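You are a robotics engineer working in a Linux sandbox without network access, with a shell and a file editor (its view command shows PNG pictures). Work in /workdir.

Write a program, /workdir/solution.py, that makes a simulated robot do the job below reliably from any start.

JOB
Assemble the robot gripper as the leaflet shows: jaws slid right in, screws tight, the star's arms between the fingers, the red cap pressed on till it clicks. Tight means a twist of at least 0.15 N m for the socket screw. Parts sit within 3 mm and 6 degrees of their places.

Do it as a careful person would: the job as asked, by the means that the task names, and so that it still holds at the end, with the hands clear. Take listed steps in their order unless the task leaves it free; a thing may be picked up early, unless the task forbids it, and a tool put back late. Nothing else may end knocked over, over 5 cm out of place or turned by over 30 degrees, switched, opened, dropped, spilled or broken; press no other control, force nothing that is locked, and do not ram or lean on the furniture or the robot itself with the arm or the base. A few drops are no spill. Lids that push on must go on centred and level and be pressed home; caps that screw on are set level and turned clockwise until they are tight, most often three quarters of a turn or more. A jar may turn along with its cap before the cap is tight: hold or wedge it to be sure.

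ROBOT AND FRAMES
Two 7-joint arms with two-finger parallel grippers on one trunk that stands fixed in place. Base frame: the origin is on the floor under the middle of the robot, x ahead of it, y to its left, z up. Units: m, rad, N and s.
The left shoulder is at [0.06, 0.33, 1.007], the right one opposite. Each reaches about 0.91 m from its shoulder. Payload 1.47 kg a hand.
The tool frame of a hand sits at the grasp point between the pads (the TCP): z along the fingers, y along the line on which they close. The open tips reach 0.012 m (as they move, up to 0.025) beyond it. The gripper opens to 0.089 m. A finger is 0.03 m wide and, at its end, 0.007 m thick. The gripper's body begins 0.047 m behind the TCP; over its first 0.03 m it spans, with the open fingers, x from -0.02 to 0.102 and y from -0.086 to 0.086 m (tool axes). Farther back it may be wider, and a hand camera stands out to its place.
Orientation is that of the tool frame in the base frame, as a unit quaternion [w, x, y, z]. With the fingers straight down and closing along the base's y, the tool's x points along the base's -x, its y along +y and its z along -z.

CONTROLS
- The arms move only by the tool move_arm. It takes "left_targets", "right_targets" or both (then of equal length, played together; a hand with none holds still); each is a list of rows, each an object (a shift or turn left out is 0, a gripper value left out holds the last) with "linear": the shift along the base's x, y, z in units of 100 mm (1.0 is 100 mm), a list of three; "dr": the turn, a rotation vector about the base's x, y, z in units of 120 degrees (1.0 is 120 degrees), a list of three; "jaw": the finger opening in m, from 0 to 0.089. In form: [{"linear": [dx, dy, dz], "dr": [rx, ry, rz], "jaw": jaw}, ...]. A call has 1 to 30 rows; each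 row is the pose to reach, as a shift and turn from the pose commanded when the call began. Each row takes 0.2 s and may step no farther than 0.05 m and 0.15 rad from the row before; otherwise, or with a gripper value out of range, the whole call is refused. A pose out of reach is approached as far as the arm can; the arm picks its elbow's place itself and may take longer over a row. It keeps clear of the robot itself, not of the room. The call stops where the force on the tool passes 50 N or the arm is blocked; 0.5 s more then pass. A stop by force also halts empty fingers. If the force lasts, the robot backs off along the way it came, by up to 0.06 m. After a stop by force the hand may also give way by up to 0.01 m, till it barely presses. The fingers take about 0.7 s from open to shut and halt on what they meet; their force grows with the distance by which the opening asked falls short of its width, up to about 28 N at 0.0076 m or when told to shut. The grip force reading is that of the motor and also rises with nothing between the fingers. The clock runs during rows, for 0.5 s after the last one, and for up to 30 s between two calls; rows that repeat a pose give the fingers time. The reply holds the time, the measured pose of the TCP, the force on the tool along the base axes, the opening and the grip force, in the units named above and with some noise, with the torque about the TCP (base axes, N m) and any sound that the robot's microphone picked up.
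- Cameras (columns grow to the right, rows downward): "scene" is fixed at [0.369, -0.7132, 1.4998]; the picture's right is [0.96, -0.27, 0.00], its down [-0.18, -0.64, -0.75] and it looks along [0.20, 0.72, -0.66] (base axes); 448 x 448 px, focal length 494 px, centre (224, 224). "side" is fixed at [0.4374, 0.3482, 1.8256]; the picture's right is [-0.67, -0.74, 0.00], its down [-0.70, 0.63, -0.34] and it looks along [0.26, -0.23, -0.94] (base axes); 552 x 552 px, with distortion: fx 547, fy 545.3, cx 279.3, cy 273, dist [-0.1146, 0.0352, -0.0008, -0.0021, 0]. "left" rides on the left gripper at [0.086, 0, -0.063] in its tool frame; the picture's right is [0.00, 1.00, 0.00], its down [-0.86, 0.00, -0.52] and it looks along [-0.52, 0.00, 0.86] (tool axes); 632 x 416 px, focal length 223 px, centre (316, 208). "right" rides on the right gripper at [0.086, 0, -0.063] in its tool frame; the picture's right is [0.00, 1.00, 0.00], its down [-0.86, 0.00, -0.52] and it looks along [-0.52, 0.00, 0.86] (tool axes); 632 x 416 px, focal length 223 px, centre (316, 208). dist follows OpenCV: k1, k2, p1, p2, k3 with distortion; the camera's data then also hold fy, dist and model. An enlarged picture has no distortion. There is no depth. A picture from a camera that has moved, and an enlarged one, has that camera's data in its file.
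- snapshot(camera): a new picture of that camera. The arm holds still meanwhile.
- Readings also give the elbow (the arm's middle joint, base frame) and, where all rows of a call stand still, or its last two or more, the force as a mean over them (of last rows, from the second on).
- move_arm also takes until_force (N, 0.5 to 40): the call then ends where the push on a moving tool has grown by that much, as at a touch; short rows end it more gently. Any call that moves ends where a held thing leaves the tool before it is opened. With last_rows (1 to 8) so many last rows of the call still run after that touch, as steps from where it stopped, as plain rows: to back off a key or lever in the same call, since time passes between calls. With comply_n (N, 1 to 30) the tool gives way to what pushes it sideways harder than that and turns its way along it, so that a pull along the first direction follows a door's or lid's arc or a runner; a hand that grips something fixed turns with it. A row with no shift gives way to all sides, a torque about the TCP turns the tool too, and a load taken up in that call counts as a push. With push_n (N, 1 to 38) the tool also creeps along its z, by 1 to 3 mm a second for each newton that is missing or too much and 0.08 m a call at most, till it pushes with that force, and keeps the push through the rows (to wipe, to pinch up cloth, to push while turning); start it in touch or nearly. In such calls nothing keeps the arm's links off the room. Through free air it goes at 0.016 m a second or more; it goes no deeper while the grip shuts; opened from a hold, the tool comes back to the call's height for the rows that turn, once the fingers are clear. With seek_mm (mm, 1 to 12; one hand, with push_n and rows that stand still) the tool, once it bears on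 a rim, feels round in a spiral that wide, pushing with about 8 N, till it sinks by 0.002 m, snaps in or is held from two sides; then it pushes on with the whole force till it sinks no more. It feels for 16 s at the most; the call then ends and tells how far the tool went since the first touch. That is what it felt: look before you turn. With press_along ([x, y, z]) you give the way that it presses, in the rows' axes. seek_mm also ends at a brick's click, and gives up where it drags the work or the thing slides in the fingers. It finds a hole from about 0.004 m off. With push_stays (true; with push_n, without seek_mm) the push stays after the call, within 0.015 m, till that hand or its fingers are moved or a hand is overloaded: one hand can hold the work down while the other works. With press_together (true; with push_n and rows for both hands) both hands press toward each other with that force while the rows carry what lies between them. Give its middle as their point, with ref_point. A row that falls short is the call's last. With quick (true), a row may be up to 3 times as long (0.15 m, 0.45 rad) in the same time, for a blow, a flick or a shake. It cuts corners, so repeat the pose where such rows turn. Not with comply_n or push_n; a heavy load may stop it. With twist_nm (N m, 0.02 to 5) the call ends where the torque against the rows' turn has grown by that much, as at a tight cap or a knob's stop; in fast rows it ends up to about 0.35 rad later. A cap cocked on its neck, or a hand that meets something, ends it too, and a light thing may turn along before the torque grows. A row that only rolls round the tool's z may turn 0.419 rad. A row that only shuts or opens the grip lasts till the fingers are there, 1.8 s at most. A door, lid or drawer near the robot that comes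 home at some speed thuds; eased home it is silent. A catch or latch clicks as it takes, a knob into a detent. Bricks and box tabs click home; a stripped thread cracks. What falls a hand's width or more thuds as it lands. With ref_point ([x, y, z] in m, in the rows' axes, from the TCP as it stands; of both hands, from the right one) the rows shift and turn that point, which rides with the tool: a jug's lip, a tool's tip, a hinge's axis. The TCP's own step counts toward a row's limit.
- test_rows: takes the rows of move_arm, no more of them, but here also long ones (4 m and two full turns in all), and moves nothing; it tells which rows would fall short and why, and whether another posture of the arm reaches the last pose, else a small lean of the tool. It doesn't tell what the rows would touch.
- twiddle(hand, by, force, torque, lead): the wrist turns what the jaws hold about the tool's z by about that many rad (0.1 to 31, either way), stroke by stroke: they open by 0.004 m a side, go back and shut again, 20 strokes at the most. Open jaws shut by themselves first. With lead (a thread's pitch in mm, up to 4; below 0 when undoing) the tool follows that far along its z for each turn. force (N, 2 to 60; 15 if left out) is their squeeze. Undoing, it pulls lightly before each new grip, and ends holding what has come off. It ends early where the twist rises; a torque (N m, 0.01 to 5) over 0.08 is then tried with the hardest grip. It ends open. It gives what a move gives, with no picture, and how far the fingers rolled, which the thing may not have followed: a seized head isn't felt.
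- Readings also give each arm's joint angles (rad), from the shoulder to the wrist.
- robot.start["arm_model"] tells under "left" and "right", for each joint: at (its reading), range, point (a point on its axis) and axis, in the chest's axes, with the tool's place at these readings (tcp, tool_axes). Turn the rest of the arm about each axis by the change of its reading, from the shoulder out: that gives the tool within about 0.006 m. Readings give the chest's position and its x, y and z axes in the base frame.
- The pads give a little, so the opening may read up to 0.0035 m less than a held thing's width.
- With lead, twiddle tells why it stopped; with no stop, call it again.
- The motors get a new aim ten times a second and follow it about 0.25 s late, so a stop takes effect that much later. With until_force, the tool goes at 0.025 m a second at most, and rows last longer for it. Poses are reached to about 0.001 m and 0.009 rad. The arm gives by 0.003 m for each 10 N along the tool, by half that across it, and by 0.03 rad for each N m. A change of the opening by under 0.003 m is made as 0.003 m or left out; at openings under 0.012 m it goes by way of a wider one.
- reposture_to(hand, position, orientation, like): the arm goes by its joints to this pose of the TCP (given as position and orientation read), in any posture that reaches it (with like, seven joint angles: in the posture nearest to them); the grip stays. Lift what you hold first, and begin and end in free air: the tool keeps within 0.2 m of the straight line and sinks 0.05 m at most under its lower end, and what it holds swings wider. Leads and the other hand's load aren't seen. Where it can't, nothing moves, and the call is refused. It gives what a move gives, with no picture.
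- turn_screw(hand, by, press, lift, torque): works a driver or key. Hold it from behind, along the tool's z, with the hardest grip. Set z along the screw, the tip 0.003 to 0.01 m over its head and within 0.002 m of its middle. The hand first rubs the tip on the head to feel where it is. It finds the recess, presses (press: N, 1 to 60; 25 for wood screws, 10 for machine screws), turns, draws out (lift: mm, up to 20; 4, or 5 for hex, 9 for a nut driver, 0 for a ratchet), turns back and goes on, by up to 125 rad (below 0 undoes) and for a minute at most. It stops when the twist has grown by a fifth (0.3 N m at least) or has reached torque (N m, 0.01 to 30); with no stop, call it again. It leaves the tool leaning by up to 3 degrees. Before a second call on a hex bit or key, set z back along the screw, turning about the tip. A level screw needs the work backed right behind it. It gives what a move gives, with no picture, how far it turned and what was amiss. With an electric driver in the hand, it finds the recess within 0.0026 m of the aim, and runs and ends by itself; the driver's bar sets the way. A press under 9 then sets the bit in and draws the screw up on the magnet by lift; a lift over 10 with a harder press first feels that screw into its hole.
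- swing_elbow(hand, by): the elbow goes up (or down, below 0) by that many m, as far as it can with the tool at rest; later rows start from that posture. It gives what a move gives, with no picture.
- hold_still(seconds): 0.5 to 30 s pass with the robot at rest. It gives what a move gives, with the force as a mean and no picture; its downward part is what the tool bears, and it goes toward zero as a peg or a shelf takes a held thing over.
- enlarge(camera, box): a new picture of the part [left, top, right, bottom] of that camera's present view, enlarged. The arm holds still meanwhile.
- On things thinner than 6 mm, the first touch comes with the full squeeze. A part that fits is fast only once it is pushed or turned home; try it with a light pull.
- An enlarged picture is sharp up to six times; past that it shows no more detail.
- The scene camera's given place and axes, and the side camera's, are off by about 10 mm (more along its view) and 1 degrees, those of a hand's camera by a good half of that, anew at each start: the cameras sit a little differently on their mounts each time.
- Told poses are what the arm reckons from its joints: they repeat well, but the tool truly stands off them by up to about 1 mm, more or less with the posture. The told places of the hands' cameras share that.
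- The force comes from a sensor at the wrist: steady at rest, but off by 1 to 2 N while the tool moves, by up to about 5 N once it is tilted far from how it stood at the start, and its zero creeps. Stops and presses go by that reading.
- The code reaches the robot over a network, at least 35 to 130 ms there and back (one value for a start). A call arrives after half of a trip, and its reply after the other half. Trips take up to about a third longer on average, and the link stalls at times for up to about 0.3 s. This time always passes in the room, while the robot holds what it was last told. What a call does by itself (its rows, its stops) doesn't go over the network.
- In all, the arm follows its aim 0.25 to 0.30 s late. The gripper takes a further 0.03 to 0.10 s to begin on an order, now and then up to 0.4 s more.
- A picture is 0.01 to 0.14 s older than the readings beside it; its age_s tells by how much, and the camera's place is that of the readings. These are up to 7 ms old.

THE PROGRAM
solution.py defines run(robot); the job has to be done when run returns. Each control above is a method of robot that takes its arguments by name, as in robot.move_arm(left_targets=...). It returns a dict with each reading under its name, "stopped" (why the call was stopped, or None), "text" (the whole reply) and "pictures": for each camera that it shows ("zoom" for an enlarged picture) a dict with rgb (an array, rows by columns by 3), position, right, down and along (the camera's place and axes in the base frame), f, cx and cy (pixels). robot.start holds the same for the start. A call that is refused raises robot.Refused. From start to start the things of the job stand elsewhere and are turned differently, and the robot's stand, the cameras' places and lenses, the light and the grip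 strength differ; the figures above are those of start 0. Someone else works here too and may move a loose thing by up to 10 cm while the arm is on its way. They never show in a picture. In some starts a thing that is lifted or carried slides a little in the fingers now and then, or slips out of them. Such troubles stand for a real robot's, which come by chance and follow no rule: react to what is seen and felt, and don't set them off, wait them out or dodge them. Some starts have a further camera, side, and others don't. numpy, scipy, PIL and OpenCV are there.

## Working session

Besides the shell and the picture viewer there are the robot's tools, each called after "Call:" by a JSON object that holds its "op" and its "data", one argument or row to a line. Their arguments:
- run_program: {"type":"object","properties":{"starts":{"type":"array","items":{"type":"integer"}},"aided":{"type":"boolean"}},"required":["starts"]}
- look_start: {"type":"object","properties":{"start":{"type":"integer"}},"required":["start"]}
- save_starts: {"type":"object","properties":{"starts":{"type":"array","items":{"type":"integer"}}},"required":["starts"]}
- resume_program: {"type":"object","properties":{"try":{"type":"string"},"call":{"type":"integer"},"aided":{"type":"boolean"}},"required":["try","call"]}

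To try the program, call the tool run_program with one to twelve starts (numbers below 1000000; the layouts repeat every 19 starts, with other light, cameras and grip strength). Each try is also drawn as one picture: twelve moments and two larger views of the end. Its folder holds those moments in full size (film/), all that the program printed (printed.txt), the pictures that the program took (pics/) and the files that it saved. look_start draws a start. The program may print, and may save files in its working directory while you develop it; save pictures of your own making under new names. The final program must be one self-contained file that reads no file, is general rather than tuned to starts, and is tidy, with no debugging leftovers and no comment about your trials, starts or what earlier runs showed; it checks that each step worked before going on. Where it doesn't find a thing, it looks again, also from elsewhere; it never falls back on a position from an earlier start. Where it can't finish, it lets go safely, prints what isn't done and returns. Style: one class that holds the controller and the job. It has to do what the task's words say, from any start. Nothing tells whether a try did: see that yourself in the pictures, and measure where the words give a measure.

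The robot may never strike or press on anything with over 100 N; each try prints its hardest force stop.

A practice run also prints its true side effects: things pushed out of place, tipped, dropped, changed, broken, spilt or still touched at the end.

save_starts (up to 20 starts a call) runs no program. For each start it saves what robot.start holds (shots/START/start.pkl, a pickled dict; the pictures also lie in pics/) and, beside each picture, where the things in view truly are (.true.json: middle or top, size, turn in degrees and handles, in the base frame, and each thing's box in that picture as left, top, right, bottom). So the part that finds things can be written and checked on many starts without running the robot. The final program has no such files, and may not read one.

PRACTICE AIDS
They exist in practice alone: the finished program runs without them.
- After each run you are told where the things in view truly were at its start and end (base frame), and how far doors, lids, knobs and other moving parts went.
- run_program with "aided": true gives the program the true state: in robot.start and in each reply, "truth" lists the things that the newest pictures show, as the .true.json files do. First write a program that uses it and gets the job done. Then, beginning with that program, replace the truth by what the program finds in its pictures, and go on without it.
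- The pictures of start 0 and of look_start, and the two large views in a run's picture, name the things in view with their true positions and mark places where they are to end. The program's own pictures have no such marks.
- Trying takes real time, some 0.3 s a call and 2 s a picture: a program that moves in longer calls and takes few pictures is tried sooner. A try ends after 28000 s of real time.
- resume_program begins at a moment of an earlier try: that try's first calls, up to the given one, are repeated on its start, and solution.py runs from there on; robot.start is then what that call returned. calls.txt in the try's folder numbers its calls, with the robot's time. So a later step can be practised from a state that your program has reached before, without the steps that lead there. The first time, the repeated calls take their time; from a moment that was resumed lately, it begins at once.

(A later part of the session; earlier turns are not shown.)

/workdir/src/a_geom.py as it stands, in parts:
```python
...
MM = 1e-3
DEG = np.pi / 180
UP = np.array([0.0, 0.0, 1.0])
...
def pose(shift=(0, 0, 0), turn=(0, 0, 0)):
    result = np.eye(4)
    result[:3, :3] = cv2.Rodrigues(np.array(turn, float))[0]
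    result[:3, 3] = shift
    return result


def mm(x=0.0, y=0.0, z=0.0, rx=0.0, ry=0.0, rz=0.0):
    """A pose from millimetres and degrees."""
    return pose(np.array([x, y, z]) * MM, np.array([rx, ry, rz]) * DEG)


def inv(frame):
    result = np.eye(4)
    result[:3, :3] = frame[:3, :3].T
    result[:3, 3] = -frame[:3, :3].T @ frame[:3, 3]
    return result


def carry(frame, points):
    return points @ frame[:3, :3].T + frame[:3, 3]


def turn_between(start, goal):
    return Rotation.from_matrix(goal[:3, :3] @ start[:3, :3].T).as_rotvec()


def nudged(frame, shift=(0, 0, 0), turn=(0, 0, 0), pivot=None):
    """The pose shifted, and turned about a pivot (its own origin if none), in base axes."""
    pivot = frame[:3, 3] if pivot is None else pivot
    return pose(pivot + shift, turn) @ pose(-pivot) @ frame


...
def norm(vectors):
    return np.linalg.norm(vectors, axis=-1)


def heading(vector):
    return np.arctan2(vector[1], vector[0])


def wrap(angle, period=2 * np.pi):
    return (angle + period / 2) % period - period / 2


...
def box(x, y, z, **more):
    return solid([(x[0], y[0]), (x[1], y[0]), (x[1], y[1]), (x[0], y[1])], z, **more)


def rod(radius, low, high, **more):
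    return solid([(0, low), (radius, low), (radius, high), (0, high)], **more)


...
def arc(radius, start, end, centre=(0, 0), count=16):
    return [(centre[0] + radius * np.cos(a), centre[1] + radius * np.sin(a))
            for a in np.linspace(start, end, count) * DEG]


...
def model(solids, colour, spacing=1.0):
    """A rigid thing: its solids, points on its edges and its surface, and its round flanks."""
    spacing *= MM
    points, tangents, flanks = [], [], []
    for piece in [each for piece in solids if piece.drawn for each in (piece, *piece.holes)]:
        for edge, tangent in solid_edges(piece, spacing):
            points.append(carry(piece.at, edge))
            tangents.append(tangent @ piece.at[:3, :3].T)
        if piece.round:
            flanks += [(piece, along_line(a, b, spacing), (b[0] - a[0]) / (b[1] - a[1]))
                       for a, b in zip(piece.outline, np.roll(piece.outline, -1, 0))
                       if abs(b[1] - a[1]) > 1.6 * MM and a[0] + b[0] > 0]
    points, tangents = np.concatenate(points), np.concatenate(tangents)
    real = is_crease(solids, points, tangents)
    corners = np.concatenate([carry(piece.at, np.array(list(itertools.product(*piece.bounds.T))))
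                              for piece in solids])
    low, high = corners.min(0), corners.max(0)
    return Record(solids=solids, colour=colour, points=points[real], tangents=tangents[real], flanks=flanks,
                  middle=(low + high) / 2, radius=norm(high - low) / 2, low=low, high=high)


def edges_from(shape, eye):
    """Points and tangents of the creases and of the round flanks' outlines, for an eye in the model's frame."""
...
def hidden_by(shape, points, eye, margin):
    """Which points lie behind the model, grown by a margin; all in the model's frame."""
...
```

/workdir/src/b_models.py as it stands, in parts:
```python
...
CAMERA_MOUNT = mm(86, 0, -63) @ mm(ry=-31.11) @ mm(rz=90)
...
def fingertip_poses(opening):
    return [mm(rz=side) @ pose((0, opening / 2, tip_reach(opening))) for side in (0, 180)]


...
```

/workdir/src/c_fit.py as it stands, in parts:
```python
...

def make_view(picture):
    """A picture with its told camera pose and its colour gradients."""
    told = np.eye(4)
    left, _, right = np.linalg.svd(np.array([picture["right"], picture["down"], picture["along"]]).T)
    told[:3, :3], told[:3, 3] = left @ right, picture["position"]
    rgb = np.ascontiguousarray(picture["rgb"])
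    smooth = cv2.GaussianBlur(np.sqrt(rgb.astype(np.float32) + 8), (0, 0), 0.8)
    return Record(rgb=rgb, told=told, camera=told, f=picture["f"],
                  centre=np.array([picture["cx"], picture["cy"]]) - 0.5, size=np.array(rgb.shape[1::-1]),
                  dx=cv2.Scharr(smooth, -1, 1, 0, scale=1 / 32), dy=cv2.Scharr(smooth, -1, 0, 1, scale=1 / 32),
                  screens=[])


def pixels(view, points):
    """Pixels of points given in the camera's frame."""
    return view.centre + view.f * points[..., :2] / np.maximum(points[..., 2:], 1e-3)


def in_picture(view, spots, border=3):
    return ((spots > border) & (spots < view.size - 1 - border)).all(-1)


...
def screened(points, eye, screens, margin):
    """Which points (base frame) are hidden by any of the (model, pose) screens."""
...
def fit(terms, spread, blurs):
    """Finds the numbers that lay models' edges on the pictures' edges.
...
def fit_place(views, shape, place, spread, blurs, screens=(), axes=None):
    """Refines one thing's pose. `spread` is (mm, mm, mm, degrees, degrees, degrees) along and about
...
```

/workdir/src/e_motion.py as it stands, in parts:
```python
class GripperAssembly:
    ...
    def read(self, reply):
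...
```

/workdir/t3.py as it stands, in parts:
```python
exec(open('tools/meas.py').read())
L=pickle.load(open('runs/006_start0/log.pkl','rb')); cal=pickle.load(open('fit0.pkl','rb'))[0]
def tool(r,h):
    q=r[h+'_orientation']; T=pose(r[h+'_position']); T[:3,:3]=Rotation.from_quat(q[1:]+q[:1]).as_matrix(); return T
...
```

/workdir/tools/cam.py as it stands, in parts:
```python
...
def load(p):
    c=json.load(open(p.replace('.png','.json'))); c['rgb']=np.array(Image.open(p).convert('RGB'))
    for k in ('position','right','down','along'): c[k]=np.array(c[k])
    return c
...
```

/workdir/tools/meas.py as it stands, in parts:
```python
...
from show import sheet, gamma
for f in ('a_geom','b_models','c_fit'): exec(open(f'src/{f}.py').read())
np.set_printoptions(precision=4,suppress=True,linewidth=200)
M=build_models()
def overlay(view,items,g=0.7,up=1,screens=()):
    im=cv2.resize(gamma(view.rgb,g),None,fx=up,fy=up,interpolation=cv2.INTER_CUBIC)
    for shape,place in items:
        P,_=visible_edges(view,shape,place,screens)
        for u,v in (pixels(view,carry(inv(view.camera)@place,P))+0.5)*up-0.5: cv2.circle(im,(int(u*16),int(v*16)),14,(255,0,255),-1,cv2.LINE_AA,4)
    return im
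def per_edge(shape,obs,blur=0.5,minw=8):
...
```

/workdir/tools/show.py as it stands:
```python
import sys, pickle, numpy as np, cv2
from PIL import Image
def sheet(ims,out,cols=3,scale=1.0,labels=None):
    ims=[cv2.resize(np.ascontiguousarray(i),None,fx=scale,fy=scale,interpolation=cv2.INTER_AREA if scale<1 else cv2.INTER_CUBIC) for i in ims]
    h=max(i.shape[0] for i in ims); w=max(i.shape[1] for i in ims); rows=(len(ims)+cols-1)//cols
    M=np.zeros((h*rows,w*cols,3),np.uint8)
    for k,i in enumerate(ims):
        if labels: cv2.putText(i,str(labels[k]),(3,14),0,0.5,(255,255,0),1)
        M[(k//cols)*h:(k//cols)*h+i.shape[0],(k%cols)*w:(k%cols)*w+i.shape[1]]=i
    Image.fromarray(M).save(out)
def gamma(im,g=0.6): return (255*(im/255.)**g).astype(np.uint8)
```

View /workdir/v/a.png

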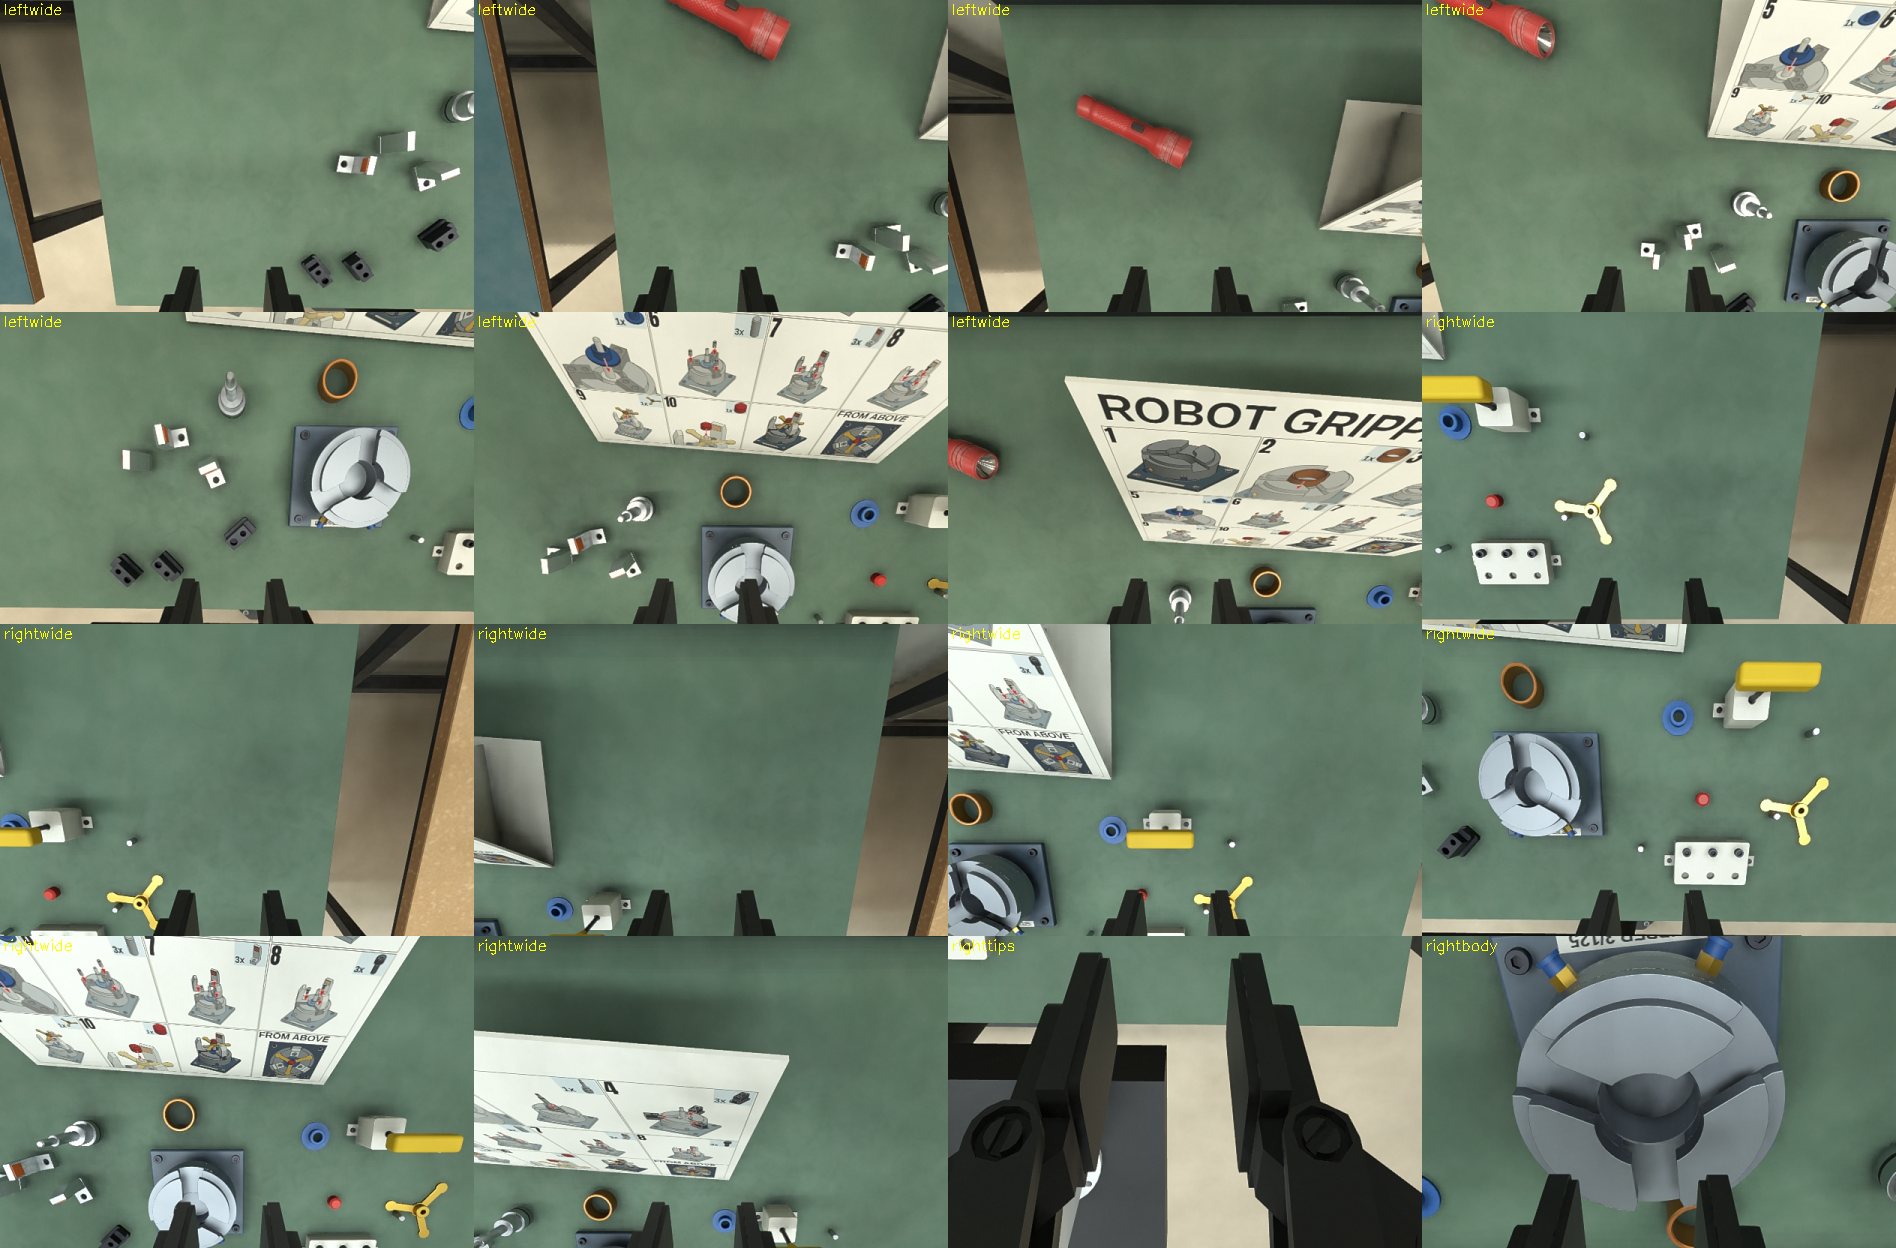

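```bash
cd /workdir && cat > src/d_find.py <<'E'


# ---------------------------------------------------------------- searching pictures for models

def edge_maps(view):
    """For eight directions, how clearly each pixel lies on an edge that runs that way."""
    if view.edges is None:
        xx, yy, xy = (view.dx ** 2).sum(2), (view.dy ** 2).sum(2), (view.dx * view.dy).sum(2)
        floor = 0.12 + 0.4 * cv2.dilate(np.sqrt(xx + yy), np.ones((5, 5)))
        view.edges = np.zeros((8, *xx.shape), np.float32)
        for k in range(8):
            c, s = float(np.cos(k * np.pi / 8)), float(np.sin(k * np.pi / 8))
            askew = abs(c * c * xx + s * s * yy + 2 * c * s * xy)
            clean = np.maximum(np.sqrt(abs(xx + yy - askew)) - 1.2 * np.sqrt(askew), 0) ** 2
            view.edges[k] = clean / (clean + floor ** 2)
    return view.edges


def sketch(shape, eye):
    """A few of the edge points and tangents that show from about this direction (model's frame)."""
    direction = tuple(np.round(5 * (eye - shape.middle) / norm(eye - shape.middle)))
    if direction not in shape.sketches:
        eye = shape.middle + 0.07 * np.array(direction)
        points, tangents = edges_from(shape, eye)
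        kept = np.flatnonzero(abs(tangents @ direction) < 0.85 * norm(direction))
        kept = kept[~hidden_by(shape, points[kept], eye, -0.25 * MM)]
        kept = kept[np.linspace(0, len(kept) - 1, min(len(kept), 90)).astype(int)]
        shape.sketches[direction] = points[kept], tangents[kept]
    return shape.sketches[direction]


def scan(views, shape, place, shifts):
    """How well the model's edges match the views at each shift of its pose."""
    matched, counted = np.zeros(len(shifts)), np.zeros(len(shifts))
    for view in views:
        seen_as = inv(view.camera) @ place
        points, tangents = sketch(shape, inv(seen_as)[:3, 3])
        local = carry(seen_as, points)
        along = pixels(view, carry(seen_as, points + tangents * MM)) - pixels(view, local)
        bins = np.round(heading(along.T) * 8 / np.pi).astype(int) % 8
        spots = pixels(view, local + (shifts @ view.camera[:3, :3])[:, None])
        shown = in_picture(view, spots)
        spots = (spots * shown[..., None] + 0.5).astype(int)
        matched += (edge_maps(view)[bins, spots[..., 1], spots[..., 0]] * shown).mean(1)
        counted += shown.mean(1)
    return matched / np.maximum(counted + 0.2, 1.2)


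def best_match(views, shape, places, shifts):
    """The best of all shifts of all poses, as (score, pose)."""
    scores = np.array([scan(views, shape, place, shifts) for place in places])
    which, shift = np.unravel_index(scores.argmax(), scores.shape)
    return scores.max(), pose(shifts[shift]) @ places[which]


def grid(*ranges):
    return np.stack(np.meshgrid(*ranges, indexing="ij"), -1).reshape(-1, len(ranges))


def square(half, step):
    steps = np.arange(-half, half + step / 2, step)
    return grid(steps, steps, [0.0])


def shrunk(view, factor):
    """The view with fewer pixels, for searching in coarser steps."""
    size = np.round(view.size * min(factor, 1)).astype(int)
    return view_of(cv2.resize(view.rgb, tuple(size), interpolation=cv2.INTER_AREA), view.camera,
                   view.f * size[0] / view.size[0], (view.centre + 0.5) * size / view.size - 0.5)


def spun(place, count, pivot=None, period=2 * np.pi):
    return [nudged(place, turn=UP * period * k / count, pivot=pivot) for k in range(count)]


def spot_body(view, shape):
    """Searches one view from above for the gripper's body at any height. Gives its pose and the match."""
    eye, ahead = view.camera[:3, 3], view.camera[:3, 2]
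    coarse = shrunk(view, 0.4)
    guesses = [best_match([coarse], shape, [pose(eye - ahead * depth / ahead[2] - UP * shape.high[2])],
                          square(0.8 * depth, 1.7 * depth / coarse.f)) for depth in np.geomspace(0.22, 0.46, 12)]
    fits = []
    for _, place in sorted(guesses, key=lambda guess: -guess[0])[:3]:
        place = best_match([coarse], shape, spun(place, 72), square(6 * MM, 2 * MM))[1]
        fits.append(fit_place([view], shape, place, (10, 10, 20, 0, 0, 5), (3, 1.5, 0.7)))
    return max(fits, key=lambda result: result[1])
E
python3 - <<'E'
s=open('src/c_fit.py').read()
a=s.index('def make_view'); b=s.index('def pixels')
s=s[:a]+'''def view_of(rgb, camera, focal_length, centre):
    """A picture with its camera and its colour gradients."""
    smooth = cv2.GaussianBlur(np.sqrt(rgb.astype(np.float32) + 8), (0, 0), 0.8)
    return Record(rgb=rgb, told=camera, camera=camera, f=focal_length, centre=centre, size=np.array(rgb.shape[1::-1]),
                  dx=cv2.Scharr(smooth, -1, 1, 0, scale=1 / 32), dy=cv2.Scharr(smooth, -1, 0, 1, scale=1 / 32),
                  screens=[], edges=None, colours=None)


def make_view(picture):
    told = np.eye(4)
    left, _, right = np.linalg.svd(np.array([picture["right"], picture["down"], picture["along"]]).T)
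    told[:3, :3], told[:3, 3] = left @ right, picture["position"]
    return view_of(np.ascontiguousarray(picture["rgb"]), told, picture["f"],
                   np.array([picture["cx"], picture["cy"]]) - 0.5)


'''+s[b:]
open('src/c_fit.py','w').write(s)
s=open('src/a_geom.py').read()
s=s.replace("radius=norm(high - low) / 2, low=low, high=high)","radius=norm(high - low) / 2, low=low, high=high, sketches={})")
open('src/a_geom.py','w').write(s)
s=open('tools/meas.py').read().replace("'c_fit')","'c_fit','d_find')")
open('tools/meas.py','w').write(s)
E
cat > t5.py <<'E'
exec(open('tools/meas.py').read())
import glob,time
for r in sorted(glob.glob('runs/008_*')):
    d=pickle.load(open(r+'/log.pkl','rb'))
    for k in (5,17):
        v=make_view(d['log'][k]['pic']); t=time.time()
        P,s=spot_body(v,M['body'])
        print(r,k,np.round((P[:3,3]-d['B'])/MM,1),round(heading(P[:3,0])/DEG,1),round(s,2),round(time.time()-t,1))
    v=make_view(d['log'][2]['pic']);print('  none',spot_body(v,M['body'])[1])
E
python3 t5.py
```

```text
runs/008_start100 5 [ 1.6  3.  -5.8] 119.8 0.55 2.7
runs/008_start100 17 [ 4.2  3.8 -0.8] -120.0 0.51 2.5
  none 0.13145572223958238
runs/008_start120 5 [ 0.2 -5.2  1.5] -0.5 0.67 2.2
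runs/008_start120 17 [ 1.8  4.9 -1.9] -0.0 0.64 1.9
  none 0.09883747466988888
runs/008_start140 5 [-0.2 -2.7 -4.2] -0.3 0.69 2.6
runs/008_start140 17 [3.4 4.1 4.8] -0.0 0.73 3.1
  none 0.10914168613908222
runs/008_start182 5 [ 1.7 13.8  0.3] 0.3 0.67 2.4
runs/008_start182 17 [ 3.4 -3.2 -3. ] -0.3 0.69 2.1
  none 0.12282846420541317
runs/008_start202 5 [-2.8  1.1 -7.5] -0.4 0.65 1.8
runs/008_start202 17 [-3.7 -3.2  4.4] -0.2 0.68 1.8
  none 0.15379563599851093
runs/008_start40 5 [ 0.1 -6.7  2. ] -120.4 0.56 2.3
runs/008_start40 17 [-9.1 -5.7 -7.1] -0.9 0.67 1.9
  none 0.12410406130277767
runs/008_start60 5 [-0.4  1.8  0.5] 0.1 0.61 2.5
runs/008_start60 17 [4.4 1.5 7.9] -120.5 0.55 2.4
  none 0.11860409299954998
runs/008_start80 5 [-2.2  4.8  2.1] 0.1 0.74 2.6
runs/008_start80 17 [ 1.1  5.2 -2.9] -120.0 0.6 2.1
  none 0.12696337525282297
```

```bash
cd /workdir && cat >> src/d_find.py <<'E'


def fit_mount(tip_views, body_views, fingertip, body, place):
    """Finds how a camera sits on its hand, from pictures of the fingertips and of the body from all round.
    Gives the mount's error, the body's pose as this hand sees it, and the worst match."""
    def tips(mount):
        return [(view, fingertip, (), lambda n, view=view, tip=tip: (view.told @ mount(n), view.tool @ tip))
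                for view in tip_views for tip in fingertip_poses(view.opening)]

    steps = np.arange(-14, 15, 2) * MM
    shifts = grid(steps, steps, steps)
    scores = sum(scan([shrunk(view, 90 / view.f)], fingertip, view.tool @ tip, shifts @ view.told[:3, :3].T)
                 for view in tip_views for tip in fingertip_poses(view.opening))
    first = pose(-shifts[scores.argmax()])
    for view in body_views:
        view.camera = view.told @ first
    place = best_match([shrunk(view, 100 / view.f) for view in body_views], body, [place], shifts * 1.3)[1]

    def mount(numbers):
        return first @ pose(numbers[:3], numbers[3:6])

    def moved(numbers):
        return nudged(place, numbers[6:9], UP * numbers[9])

    terms = tips(mount) + [(view, body, (), lambda n, view=view: (view.told @ mount(n), moved(n)))
                           for view in body_views]
    numbers, matches = fit(terms, np.repeat((10 * MM, 1.5 * DEG, 10 * MM, 2 * DEG), (3, 3, 3, 1)),
                           (2.5, 1.5, 0.8, 0.4, 0.2))
    return mount(numbers), moved(numbers), (matches[:, 0] / (matches[:, 1] + 5))
E
cat > t5.py <<'E'
exec(open('tools/meas.py').read())
import glob,time
for r in sorted(glob.glob('runs/008_*')):
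    d=pickle.load(open(r+'/log.pkl','rb')); cal={}
    for hand,k in (('left',5),('right',17)):
        P,s=spot_body(make_view(d['log'][k]['pic']),M['body'])
        P=nudged(P,turn=UP*(wrap(heading(P[:3,0]),120*DEG)-heading(P[:3,0])))
        V={'tips':[],'body':[],'wide':[]}
        for l in d['log']:
            if l['hand']==hand:
                v=make_view(l['pic']); v.tool=v.told@inv(CAMERA_MOUNT); v.opening=l['opening']
                if l['tag']!='tips': v.screens=[(M['fingertip'],v.tool@p) for p in fingertip_poses(v.opening)]
                V[l['tag']].append(v)
        t=time.time()
        E,B,s=fit_mount(V['tips'],V['body'],M['fingertip'],M['body'],P)
        res=[(fit_place([v],M['body'],B,(2,2,2,0,0,0),(0.4,0.2))[0][:3,3]-B[:3,3])/MM for v in V['body']]
        print(r[-8:],hand[0],np.round(E[:3,3]/MM,1),np.round(turn_between(np.eye(4),E)/DEG,2),np.round((B[:3,3]-d['B'])/MM,1),round(heading(B[:3,0])/DEG,2),np.round(s,2),np.round(np.std(res,0),2),round(time.time()-t,1))
        cal[hand]=(E,B)
    pickle.dump(cal,open(r+'/cal.pkl','wb'))
E
python3 t5.py
```

```text
start100 l [ 2.6  2.2 -3. ] [ 0.02 -0.22 -0.23] [ 0.5  1.3 -2. ] -0.1 [0.72 0.73 0.64 0.68 0.7  0.69] [0.03 0.07 0.25] 1.2
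start100 r [3.8 2.7 0.8] [-0.08 -0.01 -0.2 ] [ 0.1 -0.6  0.2] -0.07 [0.74 0.74 0.71 0.69 0.71 0.73] [0.02 0.02 0.05] 1.5
start120 l [-5.2  0.3  3.6] [-0.06  0.1  -0.33] [-0.5 -0.8 -1. ] -0.03 [0.7  0.72 0.66 0.69 0.69 0.7 ] [0.12 0.04 0.2 ] 1.5
start120 r [ 3.8  3.3 -1.1] [ 0.23 -0.03 -0.13] [-0.5  0.8  0.2] 0.06 [0.73 0.71 0.7  0.65 0.66 0.73] [0.13 0.1  0.33] 1.3
start140 l [-1.6  3.  -3.4] [ 0.09  0.11 -0.16] [-1.1 -0.8 -0.5] -0.08 [0.72 0.74 0.68 0.7  0.7  0.67] [0.08 0.11 0.24] 1.4
start140 r [ 4.5 -1.   1.9] [-0.78  0.07 -0.03] [-0.3 -0.1  0.4] 0.02 [0.76 0.73 0.73 0.7  0.67 0.71] [0.05 0.07 0.18] 1.1
start182 l [8.4 3.  2.2] [0.44 0.73 0.56] [ 0.3  0.3 -0.7] -0.11 [0.72 0.72 0.69 0.65 0.64 0.66] [0.05 0.13 0.18] 1.0
start182 r [-2.3  4.  -1. ] [ 0.21 -0.05 -0.19] [ 0.1 -0.3 -0.4] -0.01 [0.75 0.73 0.7  0.69 0.65 0.71] [0.04 0.1  0.18] 1.5
start202 l [ 1.9  0.6 -6. ] [ 0.13  0.24 -0.13] [-1.2 -1.6 -1.3] -0.16 [0.73 0.74 0.7  0.72 0.69 0.72] [0.05 0.02 0.14] 1.2
start202 r [-2.3 -0.   3.3] [ 0.7  -0.06 -0.47] [-0.7  0.6  0.6] 0.03 [0.75 0.75 0.7  0.7  0.7  0.71] [0.06 0.05 0.16] 1.4
_start40 l [-3.3 -1.4 -0.4] [ 0.13 -0.41 -0.09] [ 1.6 -1.2 -0.6] -0.11 [0.71 0.74 0.64 0.67 0.67 0.72] [0.06 0.12 0.1 ] 1.6
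_start40 r [-5.9 -6.7 -8.6] [-0.03  0.37 -0.53] [-0.4 -1.   0.1] -0.14 [0.72 0.72 0.68 0.69 0.68 0.67] [0.1  0.09 0.18] 1.1
_start60 l [0.6 1.8 3.6] [0.48 0.32 0.16] [-1.1 -1.1 -2.1] -0.14 [0.74 0.73 0.69 0.67 0.65 0.7 ] [0.19 0.06 0.21] 1.2
_start60 r [-0.6  0.8  9. ] [-0.    0.26 -0.21] [-0.4  0.4  0. ] -0.11 [0.7  0.72 0.67 0.67 0.67 0.67] [0.06 0.03 0.25] 1.6
_start80 l [ 2.3 -0.4  3.6] [0.92 0.12 0.25] [ 1.2  1.1 -1.3] 0.0 [0.75 0.74 0.67 0.69 0.69 0.71] [0.09 0.08 0.12] 1.5
_start80 r [ 5.1  4.4 -1.4] [ 0.63 -0.14  0.06] [0.2 0.2 0.8] 0.03 [0.7  0.7  0.68 0.67 0.61 0.66] [0.1  0.09 0.27] 1.6
```

```bash
cd /workdir && cat > tools/load.py <<'E'
exec(open('tools/meas.py').read())
import glob,time
KIND={'bronze guide sleeve':'sleeve','piston':'piston','blue chip cover':'cover','black base jaw':'jaw','dowel pin':'dowel','aluminium finger':'finger','brass pusher star':'star','socket screw':'screw'}
def load(r):
    d=pickle.load(open(r+'/log.pkl','rb')); cal=pickle.load(open(r+'/cal.pkl','rb'))
    V={'tips':[],'body':[],'wide':[]}
    for l in d['log']:
        E,B=cal[l['hand']]
        v=make_view(l['pic']); v.tool=pose(d['B']-B[:3,3])@v.told@inv(CAMERA_MOUNT); v.opening=l['opening']; v.camera=v.tool@CAMERA_MOUNT@E
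        v.screens=[(M['fingertip'],v.tool@p) for p in fingertip_poses(v.opening)]
        V[l['tag']].append(v)
    return V,pose(d['B']),[(KIND[t['name']],np.array(t['centre']),t) for t in d['truth']]
E
cat > t5.py <<'E'
exec(open('tools/load.py').read())
S={}
def add(n,v,P,mat):
    sp=pixels(v,carry(inv(v.camera),np.atleast_2d(P))); ok=in_picture(v,sp)&~screened(np.atleast_2d(P),v.camera[:3,3],v.screens,1*MM)
    for u,w in sp[ok]: 
        c=np.log(v.rgb[int(w+.5),int(u+.5)]+6.)-mat; S.setdefault(n,[]).append((c[0]-c[1],c[2]-c[1],c[1]))
for r in sorted(glob.glob('runs/008_*')):
    V,B,T=load(r)
    for v in V['wide']:
        c=v.rgb.reshape(-1,3).astype(float); g=(c[:,1]>1.1*c[:,0])&(c[:,1]>1.03*c[:,2]); mat=np.log(np.median(c[g],0)+6)
        S.setdefault('matabs',[]).append((mat[0]-mat[1],mat[2]-mat[1],np.exp(mat[1])))
        for k,C,t in T:
            base=pose([*C[:2],0.74],UP*t['yaw']*DEG)
            P={'sleeve':[21.5,0,24],'piston':[0,0,111],'cover':[18,0,2.3],'jaw':[4.5,0,30.9],'dowel':[0,0,22],'finger':[6.6,0,61.7],'screw':[5,0,31.8]}.get(k)
            if P: add(k,v,carry(base,np.array(P)*MM),mat)
            if k=='star':
                b=pose([*C[:2],0.74],UP*(t['yaw']-90)*DEG); add(k,v,carry(b,np.array([30,0,3.6])*MM),mat)
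            if k in('cover',): add('matnear',v,carry(base,np.array([[x,y,0] for x,y in arc(29,0,360)])*MM),mat)
        add('plate',v,carry(B,np.array([[70,40,12],[70,-40,12]])*MM),mat); add('body',v,carry(B,np.array([-40,0,84.8])*MM),mat)
        add('rack',v,carry(B,np.array([-115,-245,21.6])*MM),mat); add('key',v,carry(B,np.array([105,-275,127])*MM),mat)
for n,a in S.items():
    a=np.array(a); print(n,len(a),*[np.round(np.percentile(a[:,i],[3,15,50,85,97]),2) for i in range(3)])
V,B,T=load('runs/008_start80')
pl=model([box((-75,75),(-75,75),(0,12)),rod(62.4,12,80,drawn=False)],'x',2)
per_edge(pl,[(v,B) for v in V['body']+V['wide']],1.0)
E
python3 t5.py
```

```text
matabs 112 [-0.22 -0.2  -0.16 -0.14 -0.12] [-0.23 -0.21 -0.18 -0.17 -0.16] [107.66 119.   133.   143.35 154.67]
jaw 134 [0.14 0.15 0.16 0.17 0.19] [0.2  0.21 0.22 0.24 0.25] [-0.7  -0.54 -0.3  -0.18 -0.08]
finger 132 [0.13 0.14 0.16 0.18 0.19] [0.15 0.16 0.18 0.21 0.23] [0.45 0.53 0.64 0.7  0.76]
plate 99 [0.03 0.04 0.07 0.13 0.15] [0.18 0.21 0.25 0.28 0.29] [-0.37 -0.32 -0.14  0.11  0.34]
sleeve 48 [0.2  0.32 0.42 0.54 0.6 ] [-0.53 -0.32 -0.22 -0.15 -0.09] [-0.54 -0.15  0.22  0.52  0.64]
piston 29 [0.13 0.14 0.16 0.17 0.19] [0.15 0.16 0.17 0.2  0.23] [0.11 0.28 0.57 0.69 0.72]
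body 40 [0.12 0.13 0.14 0.15 0.16] [0.17 0.19 0.2  0.2  0.22] [0.19 0.34 0.47 0.56 0.65]
cover 48 [-0.26 -0.22 -0.16 -0.08  0.13] [0.2  0.5  0.55 0.59 0.61] [-0.21 -0.14 -0.04  0.07  0.51]
matnear 798 [-0.02 -0.01  0.    0.02  0.12] [-0.02 -0.    0.01  0.02  0.04] [-0.16 -0.07 -0.01  0.06  0.18]
dowel 134 [0.01 0.13 0.16 0.18 0.21] [0.01 0.16 0.17 0.19 0.22] [-0.12  0.3   0.59  0.69  0.73]
star 45 [0.13 0.15 0.22 0.36 0.4 ] [-0.7  -0.65 -0.5  -0.03  0.11] [0.03 0.34 0.57 0.69 0.76]
screw 140 [0.13 0.16 0.18 0.19 0.21] [0.07 0.12 0.18 0.21 0.23] [-0.75 -0.54 -0.22  0.13  0.59]
rack 48 [0.13 0.15 0.17 0.19 0.21] [0.11 0.11 0.13 0.17 0.19] [0.57 0.6  0.64 0.68 0.72]
key 27 [0.26 0.28 0.34 0.35 0.36] [-1.03 -1.   -0.9  -0.83 -0.77] [0.4  0.42 0.45 0.5  0.55]
0 line mid=[ -0. -75.   0.] len=150 A=[-0.  1. -0.] [-0.29  4.58] sd [0.04 0.08] 681/1214
0 line mid=[ -0. -75.  12.] len=150 A=[-0.  1. -0.] [ 1.83 -1.2 ] sd [0.01 0.03] 1663/2262
0 line mid=[-75. -75.   6.] len=12 A=[1. 0. 0.] [1.31 2.  ] sd [0.13 0.2 ] 29/104
0 line mid=[75. -0.  0.] len=150 A=[1. 0. 0.] [0.59 0.15] sd [0.04 0.7 ] 120/150
0 line mid=[75. -0. 12.] len=150 A=[1. 0. 0.] [-1.37  3.17] sd [0.03 0.1 ] 735/1857
0 line mid=[ 75. -75.   6.] len=12 A=[1. 0. 0.] [-0.05  2.97] sd [0.17 0.19] 24/66
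0 line mid=[ 0. 75.  0.] len=150 A=[ 0.  1. -0.] [-2.32 -2.07] sd [0.03 0.05] 913/1142
0 line mid=[ 0. 75. 12.] len=150 A=[ 0.  1. -0.] [-1.2  -2.84] sd [0.01 0.03] 1532/2120
0 line mid=[75. 75.  6.] len=12 A=[1. 0. 0.] [ 1.36 -1.54] sd [0.13 0.25] 25/67
0 line mid=[-75.   0.   0.] len=150 A=[ 1. -0. -0.] [ 3.18 -2.16] sd [0.02 0.08] 997/1720
0 line mid=[-75.   0.  12.] len=150 A=[ 1. -0. -0.] [ 2.71 -0.47] sd [0.01 0.05] 1474/2837
0 line mid=[-75.  75.   6.] len=12 A=[1. 0. 0.] [2.47 0.14] sd [0.12 0.21] 37/109
```

```bash
cd /workdir && cat > t5.py <<'E'
exec(open('tools/load.py').read())
obs=[];ko=[]
for r in ('runs/008_start80','runs/008_start140','runs/008_start182'):
    V,B,T=load(r); obs+=[(v,B) for v in V['body']+V['wide']]
pl=model([box((-72.5,72.5),(-72.5,72.5),(0,11.5)),rod(62.4,12,80,drawn=False)],'x',2)
per_edge(pl,obs,0.7)
V,B,T=load('runs/008_start100')
K=B@mm(105,-275,10,rz=90); H=B@mm(105,-275,0); R=B@mm(-115,-245,0)
ims=[]
for k in (7,9,10,11,12):
    v=V['wide'][k]; im=overlay(v,[(M['key'],K),(M['holder'],H),(M['rack'],R)],up=3)
    c=pixels(v,carry(inv(v.camera),K[:3,3]+UP*0.05)).astype(int)*3; im=np.pad(im,((300,300),(300,300),(0,0)))
    ims.append(im[c[1]+120:c[1]+480,c[0]+80:c[0]+520])
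sheet(ims,'v/a.png',3)
E
python3 t5.py
```

```text
0 line mid=[  0.  -72.5   0. ] len=145 A=[-0.  1. -0.] [ 0.17 -2.61] sd [0.02 0.04] 1771/3531
0 line mid=[  0.  -72.5  11.5] len=145 A=[-0.  1. -0.] [-1.04 -1.65] sd [0.01 0.02] 4075/6215
0 line mid=[-72.5 -72.5   5.7] len=12 A=[1. 0. 0.] [-1.34 -0.48] sd [0.07 0.1 ] 95/277
0 line mid=[72.5  0.   0. ] len=145 A=[1. 0. 0.] [ 0.12 -1.52] sd [0.02 0.39] 959/1371
0 line mid=[72.5  0.  11.5] len=145 A=[1. 0. 0.] [0.89 0.34] sd [0.01 0.05] 2443/5341
0 line mid=[ 72.5 -72.5   5.7] len=12 A=[1. 0. 0.] [1.56 0.23] sd [0.07 0.12] 67/197
0 line mid=[-0.  72.5  0. ] len=145 A=[ 0.  1. -0.] [ 0.08 -1.83] sd [0.02 0.04] 2437/3451
0 line mid=[-0.  72.5 11.5] len=145 A=[ 0.  1. -0.] [ 0.96 -2.39] sd [0.01 0.02] 3973/5935
0 line mid=[72.5 72.5  5.7] len=12 A=[1. 0. 0.] [1.58 1.56] sd [0.07 0.12] 75/190
0 line mid=[-72.5  -0.    0. ] len=145 A=[ 1. -0. -0.] [ 0.19 -1.91] sd [0.01 0.05] 2575/3920
0 line mid=[-72.5  -0.   11.5] len=145 A=[ 1. -0. -0.] [-0.27  0.44] sd [0.01 0.03] 4619/7711
0 line mid=[-72.5  72.5   5.7] len=12 A=[1. 0. 0.] [-0.36  2.2 ] sd [0.07 0.12] 101/294
```

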